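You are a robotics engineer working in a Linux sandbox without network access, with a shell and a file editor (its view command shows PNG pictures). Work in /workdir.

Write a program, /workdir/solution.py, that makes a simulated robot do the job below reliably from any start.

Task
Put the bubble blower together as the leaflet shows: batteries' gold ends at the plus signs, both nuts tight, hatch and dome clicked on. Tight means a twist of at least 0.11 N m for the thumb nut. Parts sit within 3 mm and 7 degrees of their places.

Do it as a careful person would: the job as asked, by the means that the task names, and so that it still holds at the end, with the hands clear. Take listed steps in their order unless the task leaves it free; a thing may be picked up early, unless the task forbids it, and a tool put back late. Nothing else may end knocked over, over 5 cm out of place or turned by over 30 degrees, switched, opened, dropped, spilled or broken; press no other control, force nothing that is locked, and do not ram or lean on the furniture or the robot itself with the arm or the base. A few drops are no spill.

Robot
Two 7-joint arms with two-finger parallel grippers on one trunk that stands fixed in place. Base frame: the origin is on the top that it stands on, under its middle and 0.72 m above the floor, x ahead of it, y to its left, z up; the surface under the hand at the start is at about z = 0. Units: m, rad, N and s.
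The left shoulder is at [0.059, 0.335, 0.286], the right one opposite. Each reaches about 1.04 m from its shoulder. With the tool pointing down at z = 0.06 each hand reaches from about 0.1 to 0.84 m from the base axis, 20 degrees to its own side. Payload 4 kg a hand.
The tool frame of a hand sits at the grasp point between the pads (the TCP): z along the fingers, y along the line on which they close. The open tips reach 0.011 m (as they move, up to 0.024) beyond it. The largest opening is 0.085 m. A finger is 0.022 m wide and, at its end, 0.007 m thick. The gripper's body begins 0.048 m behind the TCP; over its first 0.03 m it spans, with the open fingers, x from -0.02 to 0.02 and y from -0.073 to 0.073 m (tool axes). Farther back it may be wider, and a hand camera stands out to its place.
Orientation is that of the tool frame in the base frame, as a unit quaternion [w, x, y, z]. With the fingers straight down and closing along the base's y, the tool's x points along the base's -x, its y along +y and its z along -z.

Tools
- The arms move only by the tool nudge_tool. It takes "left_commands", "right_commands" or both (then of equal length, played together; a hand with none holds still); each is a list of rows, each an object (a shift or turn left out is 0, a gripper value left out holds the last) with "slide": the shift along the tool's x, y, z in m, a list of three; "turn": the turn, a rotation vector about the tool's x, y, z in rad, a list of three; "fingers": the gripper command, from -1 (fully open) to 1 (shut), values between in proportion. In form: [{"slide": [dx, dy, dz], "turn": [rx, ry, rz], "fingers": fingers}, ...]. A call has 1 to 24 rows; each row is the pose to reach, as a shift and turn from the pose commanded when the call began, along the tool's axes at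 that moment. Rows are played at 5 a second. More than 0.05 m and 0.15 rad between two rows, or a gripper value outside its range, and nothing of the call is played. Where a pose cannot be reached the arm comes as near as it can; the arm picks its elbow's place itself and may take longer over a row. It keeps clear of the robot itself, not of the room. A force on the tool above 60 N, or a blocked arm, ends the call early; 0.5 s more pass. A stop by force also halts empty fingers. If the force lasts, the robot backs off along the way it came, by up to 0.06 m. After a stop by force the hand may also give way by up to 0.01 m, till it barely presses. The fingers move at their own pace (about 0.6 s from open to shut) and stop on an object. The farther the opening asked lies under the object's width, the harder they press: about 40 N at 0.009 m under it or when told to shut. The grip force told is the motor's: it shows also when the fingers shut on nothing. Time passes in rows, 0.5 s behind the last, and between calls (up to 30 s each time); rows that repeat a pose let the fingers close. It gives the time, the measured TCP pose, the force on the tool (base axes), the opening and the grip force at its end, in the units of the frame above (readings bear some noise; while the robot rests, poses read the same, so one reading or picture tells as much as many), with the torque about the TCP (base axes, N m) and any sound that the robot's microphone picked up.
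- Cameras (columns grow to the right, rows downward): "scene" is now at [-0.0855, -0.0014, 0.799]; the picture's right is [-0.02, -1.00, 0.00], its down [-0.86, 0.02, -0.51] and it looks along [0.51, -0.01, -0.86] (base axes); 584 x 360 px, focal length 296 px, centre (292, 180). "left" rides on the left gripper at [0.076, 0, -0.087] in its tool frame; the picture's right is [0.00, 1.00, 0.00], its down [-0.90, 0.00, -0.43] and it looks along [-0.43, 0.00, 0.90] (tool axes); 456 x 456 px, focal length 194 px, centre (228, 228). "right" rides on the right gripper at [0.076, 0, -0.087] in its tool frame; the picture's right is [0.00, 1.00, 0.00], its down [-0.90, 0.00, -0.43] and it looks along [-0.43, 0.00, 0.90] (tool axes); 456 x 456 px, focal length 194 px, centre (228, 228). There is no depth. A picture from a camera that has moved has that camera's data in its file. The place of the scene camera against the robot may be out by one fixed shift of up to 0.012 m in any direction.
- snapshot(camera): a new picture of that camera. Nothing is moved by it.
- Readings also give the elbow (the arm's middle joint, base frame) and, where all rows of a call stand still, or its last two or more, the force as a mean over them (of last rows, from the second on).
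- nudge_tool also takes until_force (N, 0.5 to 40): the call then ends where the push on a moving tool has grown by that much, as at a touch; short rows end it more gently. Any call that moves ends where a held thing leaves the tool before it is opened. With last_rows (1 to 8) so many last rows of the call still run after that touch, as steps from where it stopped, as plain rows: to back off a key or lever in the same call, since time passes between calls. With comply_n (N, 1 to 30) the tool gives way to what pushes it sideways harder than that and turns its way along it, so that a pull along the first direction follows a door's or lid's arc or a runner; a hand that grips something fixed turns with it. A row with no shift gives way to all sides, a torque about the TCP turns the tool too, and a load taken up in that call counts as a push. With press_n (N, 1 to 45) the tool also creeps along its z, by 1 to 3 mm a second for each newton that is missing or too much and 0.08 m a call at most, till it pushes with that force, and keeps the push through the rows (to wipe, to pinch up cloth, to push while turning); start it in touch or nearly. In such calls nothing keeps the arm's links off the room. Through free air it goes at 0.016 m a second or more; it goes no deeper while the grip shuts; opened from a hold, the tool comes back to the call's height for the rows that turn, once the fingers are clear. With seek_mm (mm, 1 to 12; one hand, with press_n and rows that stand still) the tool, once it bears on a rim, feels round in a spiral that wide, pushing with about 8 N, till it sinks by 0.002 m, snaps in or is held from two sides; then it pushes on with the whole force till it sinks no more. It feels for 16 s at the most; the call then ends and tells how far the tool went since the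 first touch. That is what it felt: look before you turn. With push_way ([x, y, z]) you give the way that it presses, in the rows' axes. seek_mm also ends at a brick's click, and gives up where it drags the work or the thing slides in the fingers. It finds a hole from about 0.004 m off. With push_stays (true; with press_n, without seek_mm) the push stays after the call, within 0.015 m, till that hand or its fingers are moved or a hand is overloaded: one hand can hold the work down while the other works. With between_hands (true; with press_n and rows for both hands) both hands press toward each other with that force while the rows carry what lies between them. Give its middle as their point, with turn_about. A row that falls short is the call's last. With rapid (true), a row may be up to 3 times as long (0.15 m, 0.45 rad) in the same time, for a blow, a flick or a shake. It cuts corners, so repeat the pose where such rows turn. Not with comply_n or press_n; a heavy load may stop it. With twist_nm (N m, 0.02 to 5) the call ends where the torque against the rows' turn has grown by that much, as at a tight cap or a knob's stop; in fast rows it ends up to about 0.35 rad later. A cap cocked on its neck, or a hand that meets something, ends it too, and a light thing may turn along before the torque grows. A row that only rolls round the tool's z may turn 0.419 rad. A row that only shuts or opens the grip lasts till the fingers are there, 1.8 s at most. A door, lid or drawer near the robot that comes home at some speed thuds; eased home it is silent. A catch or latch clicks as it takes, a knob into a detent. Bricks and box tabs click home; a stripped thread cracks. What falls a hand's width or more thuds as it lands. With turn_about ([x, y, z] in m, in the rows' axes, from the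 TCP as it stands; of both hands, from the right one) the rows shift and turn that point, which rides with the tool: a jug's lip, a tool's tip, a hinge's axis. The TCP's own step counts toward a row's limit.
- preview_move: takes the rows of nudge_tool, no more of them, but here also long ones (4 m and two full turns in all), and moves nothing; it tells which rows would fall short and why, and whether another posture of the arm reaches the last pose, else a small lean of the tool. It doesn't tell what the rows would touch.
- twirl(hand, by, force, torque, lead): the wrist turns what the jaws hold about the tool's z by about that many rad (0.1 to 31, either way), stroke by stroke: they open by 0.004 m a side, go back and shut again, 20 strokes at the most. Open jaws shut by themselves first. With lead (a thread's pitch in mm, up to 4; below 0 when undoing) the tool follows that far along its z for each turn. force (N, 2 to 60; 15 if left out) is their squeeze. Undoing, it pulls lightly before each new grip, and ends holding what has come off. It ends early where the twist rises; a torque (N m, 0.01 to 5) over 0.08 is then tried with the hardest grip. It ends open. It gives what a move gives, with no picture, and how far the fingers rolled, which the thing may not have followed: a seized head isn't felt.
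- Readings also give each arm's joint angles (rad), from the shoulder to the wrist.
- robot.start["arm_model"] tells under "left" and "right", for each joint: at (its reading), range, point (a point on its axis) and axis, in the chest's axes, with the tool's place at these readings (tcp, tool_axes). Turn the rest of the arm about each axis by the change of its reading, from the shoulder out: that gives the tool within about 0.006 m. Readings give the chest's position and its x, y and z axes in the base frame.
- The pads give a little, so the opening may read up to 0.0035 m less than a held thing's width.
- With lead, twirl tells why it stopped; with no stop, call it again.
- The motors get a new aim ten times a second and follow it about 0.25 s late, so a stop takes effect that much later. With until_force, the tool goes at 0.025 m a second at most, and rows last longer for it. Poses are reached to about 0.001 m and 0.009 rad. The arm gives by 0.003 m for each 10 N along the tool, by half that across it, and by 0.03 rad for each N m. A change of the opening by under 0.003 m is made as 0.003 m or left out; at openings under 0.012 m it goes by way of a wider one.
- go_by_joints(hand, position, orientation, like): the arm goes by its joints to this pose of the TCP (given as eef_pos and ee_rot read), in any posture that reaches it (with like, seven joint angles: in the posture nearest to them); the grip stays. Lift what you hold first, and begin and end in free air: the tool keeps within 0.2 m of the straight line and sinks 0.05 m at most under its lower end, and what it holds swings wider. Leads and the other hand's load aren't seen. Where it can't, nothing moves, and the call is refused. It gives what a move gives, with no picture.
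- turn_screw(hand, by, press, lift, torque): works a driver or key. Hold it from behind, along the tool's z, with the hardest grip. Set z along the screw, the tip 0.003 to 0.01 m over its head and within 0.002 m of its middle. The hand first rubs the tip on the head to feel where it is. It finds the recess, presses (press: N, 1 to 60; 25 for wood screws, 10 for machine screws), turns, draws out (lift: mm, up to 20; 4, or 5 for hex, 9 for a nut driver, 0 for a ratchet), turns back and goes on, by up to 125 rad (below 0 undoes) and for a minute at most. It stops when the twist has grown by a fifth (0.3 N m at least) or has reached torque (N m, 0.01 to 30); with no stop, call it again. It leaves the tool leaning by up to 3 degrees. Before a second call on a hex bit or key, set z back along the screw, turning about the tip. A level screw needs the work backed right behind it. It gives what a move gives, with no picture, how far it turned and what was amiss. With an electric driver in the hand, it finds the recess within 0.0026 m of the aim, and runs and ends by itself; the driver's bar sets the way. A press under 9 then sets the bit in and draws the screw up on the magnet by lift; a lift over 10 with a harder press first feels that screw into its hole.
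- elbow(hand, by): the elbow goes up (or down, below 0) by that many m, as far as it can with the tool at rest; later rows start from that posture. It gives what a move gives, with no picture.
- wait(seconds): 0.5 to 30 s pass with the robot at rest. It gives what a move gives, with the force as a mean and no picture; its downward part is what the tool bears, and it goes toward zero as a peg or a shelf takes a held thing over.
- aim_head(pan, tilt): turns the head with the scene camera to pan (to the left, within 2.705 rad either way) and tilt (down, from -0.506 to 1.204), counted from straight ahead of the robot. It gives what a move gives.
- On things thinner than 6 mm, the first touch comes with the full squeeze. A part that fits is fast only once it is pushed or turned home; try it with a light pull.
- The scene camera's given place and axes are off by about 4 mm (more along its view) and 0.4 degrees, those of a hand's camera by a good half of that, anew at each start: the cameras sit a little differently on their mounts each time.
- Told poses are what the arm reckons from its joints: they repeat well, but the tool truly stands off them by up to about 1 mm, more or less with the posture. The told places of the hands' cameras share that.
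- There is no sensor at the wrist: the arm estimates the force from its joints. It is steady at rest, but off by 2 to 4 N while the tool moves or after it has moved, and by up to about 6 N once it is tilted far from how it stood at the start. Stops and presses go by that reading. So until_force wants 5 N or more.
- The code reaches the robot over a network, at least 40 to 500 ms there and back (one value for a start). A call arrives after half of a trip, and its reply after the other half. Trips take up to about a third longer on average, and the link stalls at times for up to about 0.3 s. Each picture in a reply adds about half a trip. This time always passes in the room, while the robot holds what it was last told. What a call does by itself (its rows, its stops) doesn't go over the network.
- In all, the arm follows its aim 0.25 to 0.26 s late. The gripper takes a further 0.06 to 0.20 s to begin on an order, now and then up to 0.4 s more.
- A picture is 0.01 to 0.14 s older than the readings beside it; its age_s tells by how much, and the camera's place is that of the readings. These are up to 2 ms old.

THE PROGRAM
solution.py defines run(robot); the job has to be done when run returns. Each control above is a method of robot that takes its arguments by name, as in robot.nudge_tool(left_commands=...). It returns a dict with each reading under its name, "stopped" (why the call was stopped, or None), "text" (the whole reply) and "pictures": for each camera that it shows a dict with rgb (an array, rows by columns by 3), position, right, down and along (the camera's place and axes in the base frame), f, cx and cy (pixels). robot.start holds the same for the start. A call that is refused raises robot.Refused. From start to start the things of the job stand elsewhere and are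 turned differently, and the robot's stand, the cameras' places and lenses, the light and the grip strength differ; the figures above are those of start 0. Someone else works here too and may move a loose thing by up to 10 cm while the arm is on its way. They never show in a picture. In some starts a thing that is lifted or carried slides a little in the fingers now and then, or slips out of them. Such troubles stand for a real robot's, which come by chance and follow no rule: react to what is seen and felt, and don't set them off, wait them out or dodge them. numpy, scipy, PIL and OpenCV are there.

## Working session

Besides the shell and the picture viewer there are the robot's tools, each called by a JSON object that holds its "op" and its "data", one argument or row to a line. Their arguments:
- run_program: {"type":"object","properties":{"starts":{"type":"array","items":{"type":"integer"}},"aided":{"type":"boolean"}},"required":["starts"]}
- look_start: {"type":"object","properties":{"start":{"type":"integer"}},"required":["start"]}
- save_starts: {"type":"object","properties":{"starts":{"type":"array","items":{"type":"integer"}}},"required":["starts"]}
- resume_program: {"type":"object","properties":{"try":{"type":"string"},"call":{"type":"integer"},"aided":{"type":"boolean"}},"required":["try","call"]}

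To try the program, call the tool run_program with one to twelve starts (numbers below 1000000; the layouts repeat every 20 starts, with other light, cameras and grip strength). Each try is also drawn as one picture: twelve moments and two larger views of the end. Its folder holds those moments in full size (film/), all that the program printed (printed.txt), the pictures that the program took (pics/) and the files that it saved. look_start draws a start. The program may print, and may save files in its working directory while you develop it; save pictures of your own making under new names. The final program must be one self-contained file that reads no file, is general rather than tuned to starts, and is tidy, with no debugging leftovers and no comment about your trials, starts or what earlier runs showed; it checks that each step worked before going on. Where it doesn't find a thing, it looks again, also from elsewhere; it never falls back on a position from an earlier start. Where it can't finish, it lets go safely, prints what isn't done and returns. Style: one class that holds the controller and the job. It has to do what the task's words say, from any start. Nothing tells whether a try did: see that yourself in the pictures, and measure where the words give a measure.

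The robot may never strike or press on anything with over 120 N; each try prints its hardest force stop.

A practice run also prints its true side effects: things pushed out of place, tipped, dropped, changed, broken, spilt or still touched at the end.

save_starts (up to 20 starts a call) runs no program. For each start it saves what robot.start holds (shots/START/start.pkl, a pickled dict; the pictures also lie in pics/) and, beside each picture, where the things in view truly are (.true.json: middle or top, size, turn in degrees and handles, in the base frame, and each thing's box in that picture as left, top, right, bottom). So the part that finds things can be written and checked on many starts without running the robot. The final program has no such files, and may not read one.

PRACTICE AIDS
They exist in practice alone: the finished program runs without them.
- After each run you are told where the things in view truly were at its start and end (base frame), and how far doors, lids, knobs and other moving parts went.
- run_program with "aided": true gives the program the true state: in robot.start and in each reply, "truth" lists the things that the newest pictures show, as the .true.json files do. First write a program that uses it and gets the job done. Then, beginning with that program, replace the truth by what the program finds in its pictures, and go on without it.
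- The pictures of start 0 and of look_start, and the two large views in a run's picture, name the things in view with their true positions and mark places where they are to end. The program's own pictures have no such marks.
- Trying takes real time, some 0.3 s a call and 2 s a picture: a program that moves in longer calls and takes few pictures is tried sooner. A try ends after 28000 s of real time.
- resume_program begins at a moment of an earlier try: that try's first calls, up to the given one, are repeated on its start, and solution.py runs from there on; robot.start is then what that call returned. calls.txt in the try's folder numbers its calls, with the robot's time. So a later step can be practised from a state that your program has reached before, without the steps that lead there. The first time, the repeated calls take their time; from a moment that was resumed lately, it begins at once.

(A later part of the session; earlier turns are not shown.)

{"op": "run_program", "data": {
  "starts": [20,21,25,28],
  "aided": true
}}

```text
start 20: the program ran to its end; ended at 37 s after 25 calls; force stops 0; side effects: none; picture: runs/009_start20/film.png
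truly, at the start (base frame, m): bubble blower body middle [0.576, 0.087, 0.029], turned 63.0 degrees; toy motor middle [0.478, -0.115, 0.014], turned 110.0 degrees; soap pump middle [0.201, 0.012, 0.02], turned -149.0 degrees; toy speaker middle [0.231, 0.184, 0.011], turned 149.0 degrees; soap tank middle [0.348, 0.182, 0.014], turned -130.0 degrees; toy trigger middle [0.135, 0.047, 0.019], turned -38.0 degrees; large gear middle [0.403, 0.073, 0.015], turned 32.0 degrees; small gear middle [0.175, 0.204, 0.009], turned 33.0 degrees; bubble blower cover middle [0.866, 0.098, 0.026], turned 153.0 degrees; fan wheel middle [0.26, 0.014, 0.015], turned 17.0 degrees; bubble nozzle middle [0.09, -0.099, 0.02], turned -24.0 degrees; battery middle [0.84, -0.086, 0.013], turned 180.0 degrees; toy switch middle [0.081, 0.09, 0.019], turned 156.0 degrees; battery middle [0.755, -0.086, 0.013], turned 180.0 degrees; thumb nut middle [0.403, -0.123, 0.014], turned -29.0 degrees; thumb nut middle [0.287, -0.119, 0.014], turned -48.0 degrees
truly, at the end (base frame, m): bubble blower body middle [0.576, 0.087, 0.029], turned 63.0 degrees; toy motor middle [0.478, -0.115, 0.014], turned 110.0 degrees; soap pump middle [0.201, 0.012, 0.02], turned -149.0 degrees; toy speaker middle [0.231, 0.184, 0.011], turned 149.0 degrees; soap tank middle [0.348, 0.182, 0.014], turned -130.0 degrees; toy trigger middle [0.135, 0.047, 0.019], turned -38.0 degrees; large gear middle [0.403, 0.073, 0.015], turned 32.0 degrees; small gear middle [0.175, 0.204, 0.009], turned 33.0 degrees; bubble blower cover middle [0.866, 0.098, 0.026], turned 153.0 degrees; fan wheel middle [0.26, 0.014, 0.015], turned 17.0 degrees; bubble nozzle middle [0.09, -0.099, 0.02], turned -24.0 degrees; battery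 middle [0.84, -0.086, 0.013], turned 180.0 degrees; toy switch middle [0.081, 0.09, 0.019], turned 156.0 degrees; battery middle [0.755, -0.086, 0.013], turned 180.0 degrees; thumb nut middle [0.403, -0.123, 0.014], turned -29.0 degrees; thumb nut middle [0.287, -0.119, 0.014], turned -48.0 degrees
ast):
  File "solution.py", line 1230, in run
    job.work()
    ~~~~~~~~^^
  File "solution.py", line 1177, in work
    self.install(name, place)
    ~~~~~~~~~~~~^^^^^^^^^^^^^
  File "solution.py", line 1216, in install
    super().install(name, place)
    ~~~~~~~~~~~~~~~^^^^^^^^^^^^^
  File "solution.py", line 1151, in install
    if way.hand not in self.mounts and not self.calibrate():
                                           ~~~~~~~~~~~~~~^^
  File "solution.py", line 885, in calibrate
    target = self.viewpoint(point, 0.2, outward + side * turn * DEG, tilt * DEG)
  File "solution.py", line 863, in viewpoint
    pose, eye = upright(yaw, tilt), self.eye(self.hand)
                                    ~~~~~~~~^^^^^^^^^^^
  File "solution.py", line 847, in eye
    return stepped(np.mean(self.eyes[hand], 0))
  File "solution.py", line 57, in stepped
    return shift(*step[:3]) @ spin(*step[3:])
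                  ~~~~^^^^
IndexError: invalid index to scalar variable.



                                                                                                                                                                                                                                                                                                                                                                                                                                                                                                                                                                                                                                                                                                                                                                                                                                                                                                                                                                                                                                                                                                                                                                                                                                                                                                                                                                                                                                                                                                                                                            wall 53 cpu 1

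start 21: the program ran to its end; ended at 228 s after 175 calls; force stops 0; side effects: none; picture: runs/009_start21/film.png
truly, at the start (base frame, m): bubble blower body middle [0.512, 0.046, 0.029], turned -180.0 degrees; toy motor middle [0.314, -0.151, 0.014], turned 30.0 degrees; soap pump middle [0.196, 0.07, 0.02], turned -14.0 degrees; toy speaker middle [0.26, 0.02, 0.017], turned 80.0 degrees; soap tank middle [0.304, 0.016, 0.02], turned 92.0 degrees; toy trigger middle [0.114, 0.208, 0.013], turned -178.0 degrees; large gear middle [0.34, 0.197, 0.009], turned -169.0 degrees; small gear middle [0.172, 0.192, 0.009], turned -41.0 degrees; bubble blower cover middle [0.837, 0.1, 0.026], turned -147.0 degrees; fan wheel middle [0.25, 0.198, 0.009], turned 175.0 degrees; bubble nozzle middle [0.217, -0.126, 0.02], turned -170.0 degrees; battery middle [0.84, -0.086, 0.013], turned -180.0 degrees; toy switch middle [0.128, 0.058, 0.019], turned -89.0 degrees; battery middle [0.755, -0.086, 0.013], turned -180.0 degrees; thumb nut middle [0.321, -0.075, 0.014], turned 4.0 degrees; thumb nut middle [0.247, -0.183, 0.014], turned 177.0 degrees
truly, at the end (base frame, m): bubble blower body middle [0.515, 0.044, 0.029], turned 179.0 degrees; toy motor middle [0.562, -0.024, 0.024], turned 179.0 degrees; soap pump middle [0.454, 0.024, 0.024], turned -1.0 degrees; toy speaker middle [0.619, -0.008, 0.026], turned 3.0 degrees; soap tank middle [0.462, 0.066, 0.024], turned 179.0 degrees; toy trigger middle [0.114, 0.208, 0.013], turned -178.0 degrees; large gear middle [0.34, 0.197, 0.009], turned -169.0 degrees; small gear middle [0.172, 0.192, 0.009], turned -41.0 degrees; bubble blower cover middle [0.837, 0.1, 0.026], turned -147.0 degrees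; fan wheel middle [0.25, 0.198, 0.009], turned 175.0 degrees; bubble nozzle middle [0.408, 0.002, 0.024], turned 179.0 degrees; battery middle [0.84, -0.086, 0.013], turned -180.0 degrees; toy switch middle [0.577, 0.018, 0.025], turned -1.0 degrees; battery middle [0.755, -0.086, 0.013], turned -180.0 degrees; thumb nut middle [0.321, -0.075, 0.014], turned 3.0 degrees; thumb nut middle [0.247, -0.183, 0.014], turned 177.0 degrees
t):
  File "solution.py", line 1230, in run
    job.work()
    ~~~~~~~~^^
  File "solution.py", line 1177, in work
    self.install(name, place)
    ~~~~~~~~~~~~^^^^^^^^^^^^^
  File "solution.py", line 1216, in install
    super().install(name, place)
    ~~~~~~~~~~~~~~~^^^^^^^^^^^^^
  File "solution.py", line 1151, in install
    if way.hand not in self.mounts and not self.calibrate():
                                           ~~~~~~~~~~~~~~^^
  File "solution.py", line 885, in calibrate
    target = self.viewpoint(point, 0.2, outward + side * turn * DEG, tilt * DEG)
  File "solution.py", line 863, in viewpoint
    pose, eye = upright(yaw, tilt), self.eye(self.hand)
                                    ~~~~~~~~^^^^^^^^^^^
  File "solution.py", line 847, in eye
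    return stepped(np.mean(self.eyes[hand], 0))
  File "solution.py", line 57, in stepped
    return shift(*step[:3]) @ spin(*step[3:])
                  ~~~~^^^^
IndexError: invalid index to scalar variable.



                                                                                                                                                                                                                                                                                                                                                                                                                                                                                                                                                                                                                                                                                                                                                                                                                                                                                                                                                                                                                                                                                                                                                                                                                                                                                                                                                                                                                                                                                                                                                            wall 413 cpu 13

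start 25: the program ran to its end; ended at 119 s after 92 calls; force stops 0; side effects: none; picture: runs/009_start25/film.png
truly, at the start (base frame, m): bubble blower body middle [0.512, 0.046, 0.029], turned 180.0 degrees; toy motor middle [0.488, -0.083, 0.014], turned 39.0 degrees; soap pump middle [0.192, 0.114, 0.02], turned 16.0 degrees; toy speaker middle [0.261, 0.108, 0.017], turned -122.0 degrees; soap tank middle [0.289, 0.034, 0.02], turned -47.0 degrees; toy trigger middle [0.127, 0.039, 0.019], turned -170.0 degrees; large gear middle [0.391, 0.203, 0.009], turned -64.0 degrees; small gear middle [0.35, 0.024, 0.015], turned -60.0 degrees; bubble blower cover middle [0.778, 0.074, 0.026], turned -68.0 degrees; fan wheel middle [0.279, 0.187, 0.009], turned -146.0 degrees; bubble nozzle middle [0.104, -0.101, 0.02], turned 153.0 degrees; battery middle [0.84, -0.086, 0.013], turned 180.0 degrees; toy switch middle [0.136, 0.28, 0.013], turned -55.0 degrees; battery middle [0.755, -0.086, 0.013], turned 180.0 degrees; thumb nut middle [0.393, -0.142, 0.014], turned -64.0 degrees; thumb nut middle [0.232, -0.157, 0.014], turned -87.0 degrees
truly, at the end (base frame, m): bubble blower body middle [0.512, 0.046, 0.029], turned 180.0 degrees; toy motor middle [0.488, -0.083, 0.014], turned 39.0 degrees; soap pump middle [0.192, 0.114, 0.02], turned 16.0 degrees; toy speaker middle [0.261, 0.108, 0.017], turned -122.0 degrees; soap tank middle [0.289, 0.034, 0.02], turned -47.0 degrees; toy trigger middle [0.127, 0.039, 0.019], turned -170.0 degrees; large gear middle [0.391, 0.203, 0.009], turned -64.0 degrees; small gear middle [0.35, 0.024, 0.015], turned -60.0 degrees; bubble blower cover middle [0.778, 0.074, 0.026], turned -68.0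 degrees; fan wheel middle [0.279, 0.187, 0.009], turned -146.0 degrees; bubble nozzle middle [0.104, -0.101, 0.02], turned 153.0 degrees; battery middle [0.84, -0.086, 0.013], turned 180.0 degrees; toy switch middle [0.506, 0.023, 0.02], turned 95.0 degrees; battery middle [0.755, -0.086, 0.013], turned 180.0 degrees; thumb nut middle [0.393, -0.142, 0.014], turned -64.0 degrees; thumb nut middle [0.232, -0.157, 0.014], turned -87.0 degrees
|81]    held switch #32 [504.8  21.5  10.2] yaw 95.0 tilt 1.4 0.4
[109|81] width 0.0218 0.02 33.3 in hand [ 0.7 -0.3  1.1] yaw 0.3 tilt 0.2
[111|83] == switch ('left', np.float64(3.8), True, '[504.6  21.1  48. ] yaw 94.9 tilt 1.4')
[112|85]    look switch #33 [505.1  22.1  10.6] yaw 95.6 tilt 1.3 0.51
[115|88]    near switch #34 [505.2  22.   10.9] yaw 95.0 tilt 1.3 0.49
[116|90]    held switch #35 [504.7  21.2  10.9] yaw 95.1 tilt 1.3 0.46
[116|90] width 0.0218 0.02 32.8 in hand [ 0.6 -0.2  0.3] yaw 0.3 tilt 0.5
Traceback (most recent call last):
  File "solution.py", line 1230, in run
    job.work()
    ~~~~~~~~^^
  File "solution.py", line 1177, in work
    self.install(name, place)
    ~~~~~~~~~~~~^^^^^^^^^^^^^
  File "solution.py", line 1216, in install
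    super().install(name, place)
    ~~~~~~~~~~~~~~~^^^^^^^^^^^^^
  File "solution.py", line 1168, in install
    raise RuntimeError(f"the {name} is not in its place")
RuntimeError: the switch is not in its place



                                                                                                                                                                                                                                                                                                                                                                                                                                                                                                                                                                                                                                                                                                                                                                                                                                                                                                                                                                                                                                                                                                                                                                                                                                                                                                                                                                                                                                                                                                                                                            wall 177 cpu 4

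start 28: the program ran to its end; ended at 41 s after 25 calls; force stops 0; side effects: none; picture: runs/009_start28/film.png
truly, at the start (base frame, m): bubble blower body middle [0.512, 0.046, 0.029], turned -180.0 degrees; toy motor middle [0.44, -0.071, 0.014], turned 167.0 degrees; soap pump middle [0.25, 0.173, 0.014], turned 112.0 degrees; toy speaker middle [0.171, 0.08, 0.017], turned 25.0 degrees; soap tank middle [0.171, 0.215, 0.014], turned 79.0 degrees; toy trigger middle [0.099, 0.101, 0.019], turned 130.0 degrees; large gear middle [0.268, 0.014, 0.015], turned -12.0 degrees; small gear middle [0.348, 0.185, 0.009], turned 135.0 degrees; bubble blower cover middle [0.793, 0.046, 0.026], turned -180.0 degrees; fan wheel middle [0.33, 0.038, 0.015], turned -180.0 degrees; bubble nozzle middle [0.259, -0.069, 0.02], turned -134.0 degrees; battery middle [0.84, -0.086, 0.013], turned -180.0 degrees; toy switch middle [0.085, 0.159, 0.013], turned 130.0 degrees; battery middle [0.755, -0.086, 0.013], turned -180.0 degrees; thumb nut middle [0.388, -0.177, 0.014], turned 46.0 degrees; thumb nut middle [0.258, -0.194, 0.014], turned 46.0 degrees
truly, at the end (base frame, m): bubble blower body middle [0.512, 0.046, 0.029], turned -180.0 degrees; toy motor middle [0.44, -0.071, 0.014], turned 167.0 degrees; soap pump middle [0.25, 0.173, 0.014], turned 112.0 degrees; toy speaker middle [0.171, 0.08, 0.017], turned 25.0 degrees; soap tank middle [0.171, 0.215, 0.014], turned 79.0 degrees; toy trigger middle [0.099, 0.101, 0.019], turned 130.0 degrees; large gear middle [0.268, 0.014, 0.015], turned -12.0 degrees; small gear middle [0.348, 0.185, 0.009], turned 135.0 degrees; bubble blower cover middle [0.793, 0.046, 0.026], turned -180.0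 degrees; fan wheel middle [0.33, 0.038, 0.015], turned -180.0 degrees; bubble nozzle middle [0.259, -0.069, 0.02], turned -134.0 degrees; battery middle [0.84, -0.086, 0.013], turned -180.0 degrees; toy switch middle [0.085, 0.159, 0.013], turned 130.0 degrees; battery middle [0.755, -0.086, 0.013], turned -180.0 degrees; thumb nut middle [0.388, -0.177, 0.014], turned 46.0 degrees; thumb nut middle [0.258, -0.194, 0.014], turned 46.0 degrees
ast):
  File "solution.py", line 1230, in run
    job.work()
    ~~~~~~~~^^
  File "solution.py", line 1177, in work
    self.install(name, place)
    ~~~~~~~~~~~~^^^^^^^^^^^^^
  File "solution.py", line 1216, in install
    super().install(name, place)
    ~~~~~~~~~~~~~~~^^^^^^^^^^^^^
  File "solution.py", line 1151, in install
    if way.hand not in self.mounts and not self.calibrate():
                                           ~~~~~~~~~~~~~~^^
  File "solution.py", line 885, in calibrate
    target = self.viewpoint(point, 0.2, outward + side * turn * DEG, tilt * DEG)
  File "solution.py", line 863, in viewpoint
    pose, eye = upright(yaw, tilt), self.eye(self.hand)
                                    ~~~~~~~~^^^^^^^^^^^
  File "solution.py", line 847, in eye
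    return stepped(np.mean(self.eyes[hand], 0))
  File "solution.py", line 57, in stepped
    return shift(*step[:3]) @ spin(*step[3:])
                  ~~~~^^^^
IndexError: invalid index to scalar variable.



                                                                                                                                                                                                                                                                                                                                                                                                                                                                                                                                                                                                                                                                                                                                                                                                                                                                                                                                                                                                                                                                                                                                                                                                                                                                                                                                                                                                                                                                                                                                                            wall 58 cpu 1
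```

```bash
cd /workdir; ls dev runs; wc -l dev/*.py; cat dev/geo.py
```

```text
dev:
arm.py
ba0.py
base.py
body.pkl
body2.pkl
body3.pkl
c_cover.py
comp.py
devhooks.py
f_body.py
f_fing.py
f_parts.py
geo.py
job.py
m004.npy
pshapes.py
see.py
shapefit.py
shapes.py
t0.py
t1.py
util.py
x1.py
x2.py

runs:
002_start0
003_start1
004_start0
005_start0
006_start16
007_start0
008_start0
008_start1
008_start2
009_start20
009_start21
009_start25
009_start28
   135 dev/arm.py
    27 dev/ba0.py
   123 dev/base.py
    12 dev/c_cover.py
    21 dev/comp.py
    56 dev/devhooks.py
    13 dev/f_body.py
    23 dev/f_fing.py
    31 dev/f_parts.py
   141 dev/geo.py
   512 dev/job.py
    79 dev/pshapes.py
   240 dev/see.py
    58 dev/shapefit.py
   150 dev/shapes.py
    14 dev/t0.py
    20 dev/t1.py
    32 dev/util.py
    79 dev/x1.py
    85 dev/x2.py
  1851 total
import itertools
import math
from types import SimpleNamespace as Bag

import cv2
import numpy as np
from scipy.spatial import cKDTree
from scipy.spatial.transform import Rotation

MM = 0.001
DEG = math.pi / 180


# ---------------------------------------------------------------- poses (4 x 4 matrices, m)

def shift(x=0.0, y=0.0, z=0.0):
    pose = np.eye(4)
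    pose[:3, 3] = x, y, z
    return pose


def spin(x=0.0, y=0.0, z=0.0):
    """The turn by a rotation vector."""
    pose = np.eye(4)
    pose[:3, :3] = cv2.Rodrigues(np.array([x, y, z], float))[0]
    return pose


def frame(axes, position):
    """The pose with these axes (as rows) at this position."""
    pose = shift(*position)
    pose[:3, :3] = Rotation.from_matrix(np.array(axes, float).T).as_matrix()
    return pose


def inverse(pose):
    back = np.eye(4)
    back[:3, :3] = pose[:3, :3].T
    back[:3, 3] = -pose[:3, :3].T @ pose[:3, 3]
    return back


def apply(pose, points):
    return np.asarray(points, float) @ pose[:3, :3].T + pose[:3, 3]


def turn_of(pose):
    return Rotation.from_matrix(pose[:3, :3]).as_rotvec()


def step_of(pose):
    """A pose as six numbers: its shift and its rotation vector."""
    return np.r_[pose[:3, 3], turn_of(pose)]


def stepped(step):
    return shift(*step[:3]) @ spin(*step[3:])


def yaw_of(pose):
    return math.atan2(pose[1, 0] - pose[0, 1], pose[0, 0] + pose[1, 1])


def tilt_of(pose):
    return math.acos(min(1.0, max(-1.0, pose[2, 2])))


def wrap(angle, period=2 * math.pi):
    return (angle + period / 2) % period - period / 2


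def unit(vectors):
    return vectors / (np.linalg.norm(vectors, axis=-1, keepdims=True) + 1e-12)


# ---------------------------------------------------------------- solids (given in mm)

def ring(radius, count=24, x=0.0, y=0.0, phase=0.0):
    angles = phase + np.arange(count) * 2 * math.pi / count
    return np.column_stack([x + radius * np.cos(angles), y + radius * np.sin(angles)])


def rect(width, depth, x=0.0, y=0.0):
    return np.array([[-1, -1], [1, -1], [1, 1], [-1, 1]]) * [width / 2, depth / 2] + [x, y]


def grown(outline, by):
    """A counter-clockwise outline with each of its sides moved outward."""
    outline = np.asarray(outline, float)
    sides = unit(np.roll(outline, -1, 0) - outline)
    after = np.column_stack([sides[:, 1], -sides[:, 0]])
    before = np.roll(after, 1, 0)
    return outline + by * (after + before) / (1 + (after * before).sum(1))[:, None]


def sweep(outline, profile, paint, capped=True, place=None):
    """The solid made by running a profile of (outward offset, height) round an outline."""
    count = len(outline)
    corners = np.vstack([np.column_stack([grown(outline, by), np.full(count, z)]) for by, z in profile])
    faces = [[k + i, k + (i + 1) % count, k + count + (i + 1) % count, k + count + i]
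             for k in range(0, len(corners) - count, count) for i in range(count)]
    if capped:
        faces += [list(range(count))[::-1], list(range(len(corners) - count, len(corners)))]
    return corners if place is None else apply(place, corners), faces, paint


def prism(outline, low, high, paint, place=None):
    return sweep(outline, [(0, low), (0, high)], paint, place=place)


def patch(outline, height, paint, place=None):
    """A flat mark that lies on a face."""
    corners = np.column_stack([outline, np.full(len(outline), height + 0.05)])
    return corners if place is None else apply(place, corners), [list(range(len(outline)))], paint


def build(solids):
    """Joins solids into a mesh (m) with its faces' normals and paints, and its edges."""
    corners, faces, paints, count = [], [], [], 0
    for points, loops, paint in solids:
        corners.append(points * MM)
        faces += [np.array(loop) + count for loop in loops]
        paints += [paint] * len(loops)
        count += len(points)
    corners = np.vstack(corners)
    sides = {}
    for k, face in enumerate(faces):
        for a, b in zip(face, np.roll(face, -1)):
            sides.setdefault((min(a, b), max(a, b)), []).append(k)
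    edges = np.array([[a, b, owners[0], owners[-1]] for (a, b), owners in sides.items()])
    normals = unit(np.array([np.cross(corners[f], np.roll(corners[f], -1, 0)).sum(0) for f in faces]))
    bend = (normals[edges[:, 2]] * normals[edges[:, 3]]).sum(1)
    return Bag(corners=corners, faces=faces, normals=normals, paints=np.array(paints, float), edges=edges,
               first=np.array([f[0] for f in faces]), sharp=(bend < 0.8) | (edges[:, 2] == edges[:, 3]))


def edge_cloud(mesh, spacing=2 * MM):
    """Points along all edges of a mesh, at most one in each cell of that size."""
    ends = mesh.corners[mesh.edges[:, :2]]
    points = np.vstack([np.linspace(a, b, 2 + int(np.linalg.norm(b - a) / spacing)) for a, b in ends])
    return points[np.unique(np.floor(points / spacing), axis=0, return_index=True)[1]]
```

```bash
cd /workdir; cat dev/shapes.py
```

```text
# ---------------------------------------------------------------- the toy's parts (mm, z up from each one's foot)

BLUE, SKY, WHITE, STEEL, BRASS = (30, 60, 135), (90, 120, 165), (185, 185, 185), (120, 120, 126), (150, 110, 25)
PINK, GREEN, PURPLE, TEAL, RED = (175, 90, 130), (50, 120, 50), (95, 70, 155), (30, 110, 100), (140, 28, 32)
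YELLOW, ORANGE, BLACK, SLATE, JADE = (160, 135, 28), (165, 85, 28), (25, 25, 27), (68, 68, 73), (38, 118, 70)
GOLD, SOOT = (125, 88, 14), (38, 38, 41)
OUTLINE = np.array([
    (99, 57.5), (99, 68), (94, 73), (57, 83), (21, 87), (-91, 87), (-107, 83), (-118, 72), (-122, 55), (-120, 31),
    (-111, 7), (-111, -79), (-105, -87), (-60, -87), (-53, -79), (-53, 7), (-46.5, 7),
    (-31.5, 7), (27, 7), (27, -39.5), (33.5, -45), (70.5, -45), (77, -39.5), (77, 7), (95, 15), (99, 21), (99, 32.5)])
STUDS = [(-101, 65), (71, 61)]
PEG = (-24, 39.5)
WINDOW = (-82, -47)


def lying(height):
    return shift(z=height) @ spin(y=math.pi / 2)


def post(radius, low, high, paint, x=0.0, y=0.0, count=16):
    return prism(ring(radius, count, x, y), low, high, paint)


def block(width, depth, low, high, paint, x=0.0, y=0.0):
    return prism(rect(width, depth, x, y), low, high, paint)


def pocket(outline, floor, top):
    return sweep(outline, [(2.6, 3), (2.6, top), (1.5, top), (0, top - 1.2), (0, floor)], SKY, capped=False)


def body_solids():
    inner = grown(OUTLINE, -3)
    solids = [prism(OUTLINE, 0, 3, BLUE), block(21, 22, 0, 3, BLUE, 109.5, 45)]
    solids += [prism(np.vstack([OUTLINE[run], inner[run][::-1]]), 0, 15, BLUE) for run in (slice(17), slice(17, None))]
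    solids += [pocket(rect(27, 21, -64, 67), 9, 14), patch(rect(27, 21, -64, 67), 9, SKY),
               pocket(ring(12.8, 12, -96, 28), 3, 11), pocket(rect(13, 21, -64, 27), 3, 12),
               pocket(rect(21, 17, 59, 22), 3, 12), pocket(rect(33, 35, 52, -20), 3, 12)]
    for x, y, radius, foot, top in ((-29, 46.5, 5.6, 14, 27), (-4, 46.5, 5.6, 14, 27), (26, 46.5, 5.6, 14, 27),
                                    (-39, 21, 5, 4, 25)):
        solids += [post(radius, 3, foot, SKY, x, y),
                   sweep(ring(2, 12, x, y), [(0, foot), (0, top - 2.5), (-1, top)], STEEL)]
    for x, y in STUDS:
        solids += [post(4.5, 3, 31, SKY, x, y), sweep(ring(3.2, 16, x, y), [(0, 31), (0, 44), (-1.5, 46)], WHITE)]
    for x, plus in ((-95, -1), (-69, 1)):
        solids += [block(10, 51, 3, 11, SKY, x, -47), patch(rect(8, 2, x, -47 + 17 * plus), 11, WHITE),
                   patch(rect(2, 8, x, -47 + 17 * plus), 11, WHITE)]
        for end in (-1, 1):
            solids += [block(2.2, 6, 3, 18, SKY, x + side, -47 + 19 * end) for side in (-8.6, 8.6)]
            solids.append(block(9.5, 2.5, 3, 21, BRASS if end == plus else STEEL, x, -47 + 27.1 * end))
    guide = np.array([(87.6, 11), (90.6, 11), (90.6, 18.6), (95.7, 18.6), (95.7, 21.5), (87.6, 21.5)])
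    return solids + [prism((guide * [1, side] + [0, 45])[::side], 3, 15, SKY) for side in (-1, 1)]


def cover_solids():
    dots = ((6, -69.5, 46.3), (8, 46, -9), (5, 61, -25), (4, 42, -30))
    return [prism(OUTLINE, 0, 20.5, BLUE), post(16.2, 20.5, 30.4, WHITE, *PEG, 32), post(4, 30.4, 40, WHITE, *PEG),
            patch(rect(42, 58, *WINDOW), 20.5, SOOT),
            *[patch(ring(radius, 20, x, y), 20.5, WHITE) for radius, x, y in dots],
            *[patch(ring(3.7, 16, x, y), 20.5, BLACK) for x, y in STUDS],
            *[block(4, 38, 20.5, 21.2, SKY, x, 44.4) for x in (16.6, 26.6, 36.6)]]


def gear_solids(count, paint, phase=0.0):
    pitch = 1.25 * count
    tooth = np.array([(pitch - 2.8, -1.7), (pitch + 2, -0.6), (pitch + 2, 0.6), (pitch - 2.8, 1.7)])
    teeth = np.vstack([tooth @ spin(z=phase + 2 * math.pi * k / count)[:2, :2].T for k in range(count)])
    return [prism(teeth, 0, 5.8, paint), post(6, 5.8, 17, paint, count=24), patch(ring(2.2, 12), 17, BLACK)]


def part_solids():
    lobes = ring(1, 36) * (12.8 + 0.7 * np.cos(np.arange(36) * math.pi / 3))[:, None]
    blades = [prism(rect(11.3, 1.6, 10.65), 5.8, 16, TEAL, spin(z=k * math.pi / 6)) for k in range(12)]
    arm = np.array([(-5.8, -3), (-5.8, -39.4), (2.2, -46), (5.8, -43.5), (5.8, -3)])
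    return {
        "body": body_solids(),
        "cover": cover_solids(),
        "switch": [block(12, 20, 0, 22, PURPLE), block(5.5, 7.5, 22, 24, BLACK)],
        "speaker": [post(12, 0, 20, SOOT, count=32), patch(ring(9.7, 24), 20.4, SLATE),
                    patch(ring(4.2, 16), 20.8, WHITE)],
        "motor": [block(23, 19.8, 0, 15.6, SLATE, 1.3), block(3, 19.8, 0, 15.6, BLACK, -11.7),
                  prism(ring(1, 8), 13, 27.7, STEEL, lying(8)), prism(ring(2.2, 12), 27.7, 41.7, WHITE, lying(8))],
        "nozzle": [block(4, 36, 0, 27.5, ORANGE, 2), patch(ring(8.6, 24), 28, BLACK, lying(13.8)),
                   sweep(ring(12, 32), [(0, 4), (0, 22), (2, 22), (2, 28)], ORANGE, place=lying(13.8))],
        "tank": [block(31.7, 33.7, 0, 21.6, PINK), post(7, 21.6, 27, WHITE, count=24)],
        "pump": [block(20, 16, 0, 21.8, GREEN), *[post(2.2, 21.8, 26.7, WHITE, x, 0, 12) for x in (-5, 5)]],
        "trigger": [post(6.5, 0, 25, WHITE, count=24), patch(ring(2.2, 12), 25, SOOT), prism(arm, 0, 10, WHITE)],
        "fan": gear_solids(16, TEAL) + blades,
        "small gear": gear_solids(8, YELLOW, math.pi / 8),
        "large gear": gear_solids(12, RED),
        "battery": [prism(ring(7, 20), -25, 9.6, JADE, lying(7)), prism(ring(7, 20), 9.6, 23.2, BRASS, lying(7)),
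                    prism(ring(2.7, 12), 23.2, 25, STEEL, lying(7))],
        "nut": [prism(lobes, 0, 14.7, YELLOW)],
        "dome": [sweep(ring(16, 32), [(0, 0), (0, 10), (-2, 14), (-7, 16)], GOLD)],
        "hatch": [block(48, 64, 5, 7, SKY), block(11.6, 31.6, 7, 19.5, SKY)],
    }


def grip(width, yaws, heights, x=0.0, y=0.0):
    """The pads close across the y axis turned by each yaw (degrees), their tips at one of the heights."""
    return Bag(width=width * MM, yaws=np.array(yaws) * DEG, heights=np.array(heights) * MM, x=x * MM, y=y * MM)


def catalogue():
    """Each kind's mesh and grips, how often its look and its seat repeat in a turn, and how deep it goes in."""
    along, across, around = (0, 180), (90, 270), range(0, 360, 30)
    kinds = {
        "body": (1, 1, 0, []),
        "cover": (1, 1, 31, [grip(32.4, around, [22], *PEG)]),
        "switch": (2, 2, 9, [grip(20, along, [10.5, 13.5]), grip(12, across, [10.5, 13.5])]),
        "speaker": (0, 12, 8, [grip(24, around, [9.5, 13.5])]),
        "motor": (1, 1, 5, [grip(20, along, [7.5], 1)]),
        "nozzle": (1, 1, 12, [grip(36, along, [13.5], 5)]),
        "tank": (2, 2, 9, [grip(34, along, [13.5]), grip(32, across, [13.5])]),
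        "pump": (2, 2, 9, [grip(16, along, [10.5, 13.5]), grip(20, across, [10.5, 13.5])]),
        "trigger": (1, 1, 21, [grip(13, around, [12.5, 16])]),
        "fan": (4, 16, 13, [grip(32, range(15, 360, 30), [7.5])]),
        "small gear": (8, 8, 13, [grip(12, around, [7.5])]),
        "large gear": (12, 12, 13, [grip(12, around, [7.5])]),
        "battery": (1, 1, 10, [grip(14, along, [3.5])]),
        "nut": (6, 12, 11, [grip(24.8, range(0, 360, 60), [4])]),
        "dome": (0, 12, 10, [grip(32, around, [3])]),
        "hatch": (2, 2, 5, [grip(11.6, across, [8.5])]),
    }
    shapes = {}
    for name, solids in part_solids().items():
        mesh = shapes[name] = build(solids)
        mesh.name, (mesh.looks, mesh.seats, depth, mesh.grips) = name, kinds[name]
        mesh.depth = depth * MM
        mesh.box = np.array([mesh.corners.min(0), mesh.corners.max(0)])
        mesh.middle = mesh.box.mean(0)
        mesh.cloud = edge_cloud(mesh)
    return shapes


def seat(x, y, z, yaw=0):
    return shift(x * MM, y * MM, z * MM) @ spin(z=yaw * DEG)


LEAFLET = [
    ("switch", seat(-64, 27, 3)), ("speaker", seat(-96, 28, 3)), ("motor", seat(-64, 67, 9)),
    ("nozzle", seat(91.2, 45, 3)), ("tank", seat(52, -20, 3)), ("pump", seat(59, 22, 3)),
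    ("trigger", seat(-39, 21, 4)),
    ("fan", seat(26, 46.5, 14)), ("small gear", seat(-4, 46.5, 14)), ("large gear", seat(-29, 46.5, 14)),
    ("battery", seat(-95, -47, 11, -90)), ("battery", seat(-69, -47, 11, 90)),
    ("cover", seat(0, 0, 15)),
    ("nut", seat(*STUDS[0], 35.5)), ("nut", seat(*STUDS[1], 35.5)),
    ("dome", seat(*PEG, 45.4)), ("hatch", seat(*WINDOW, 30.5))]
```

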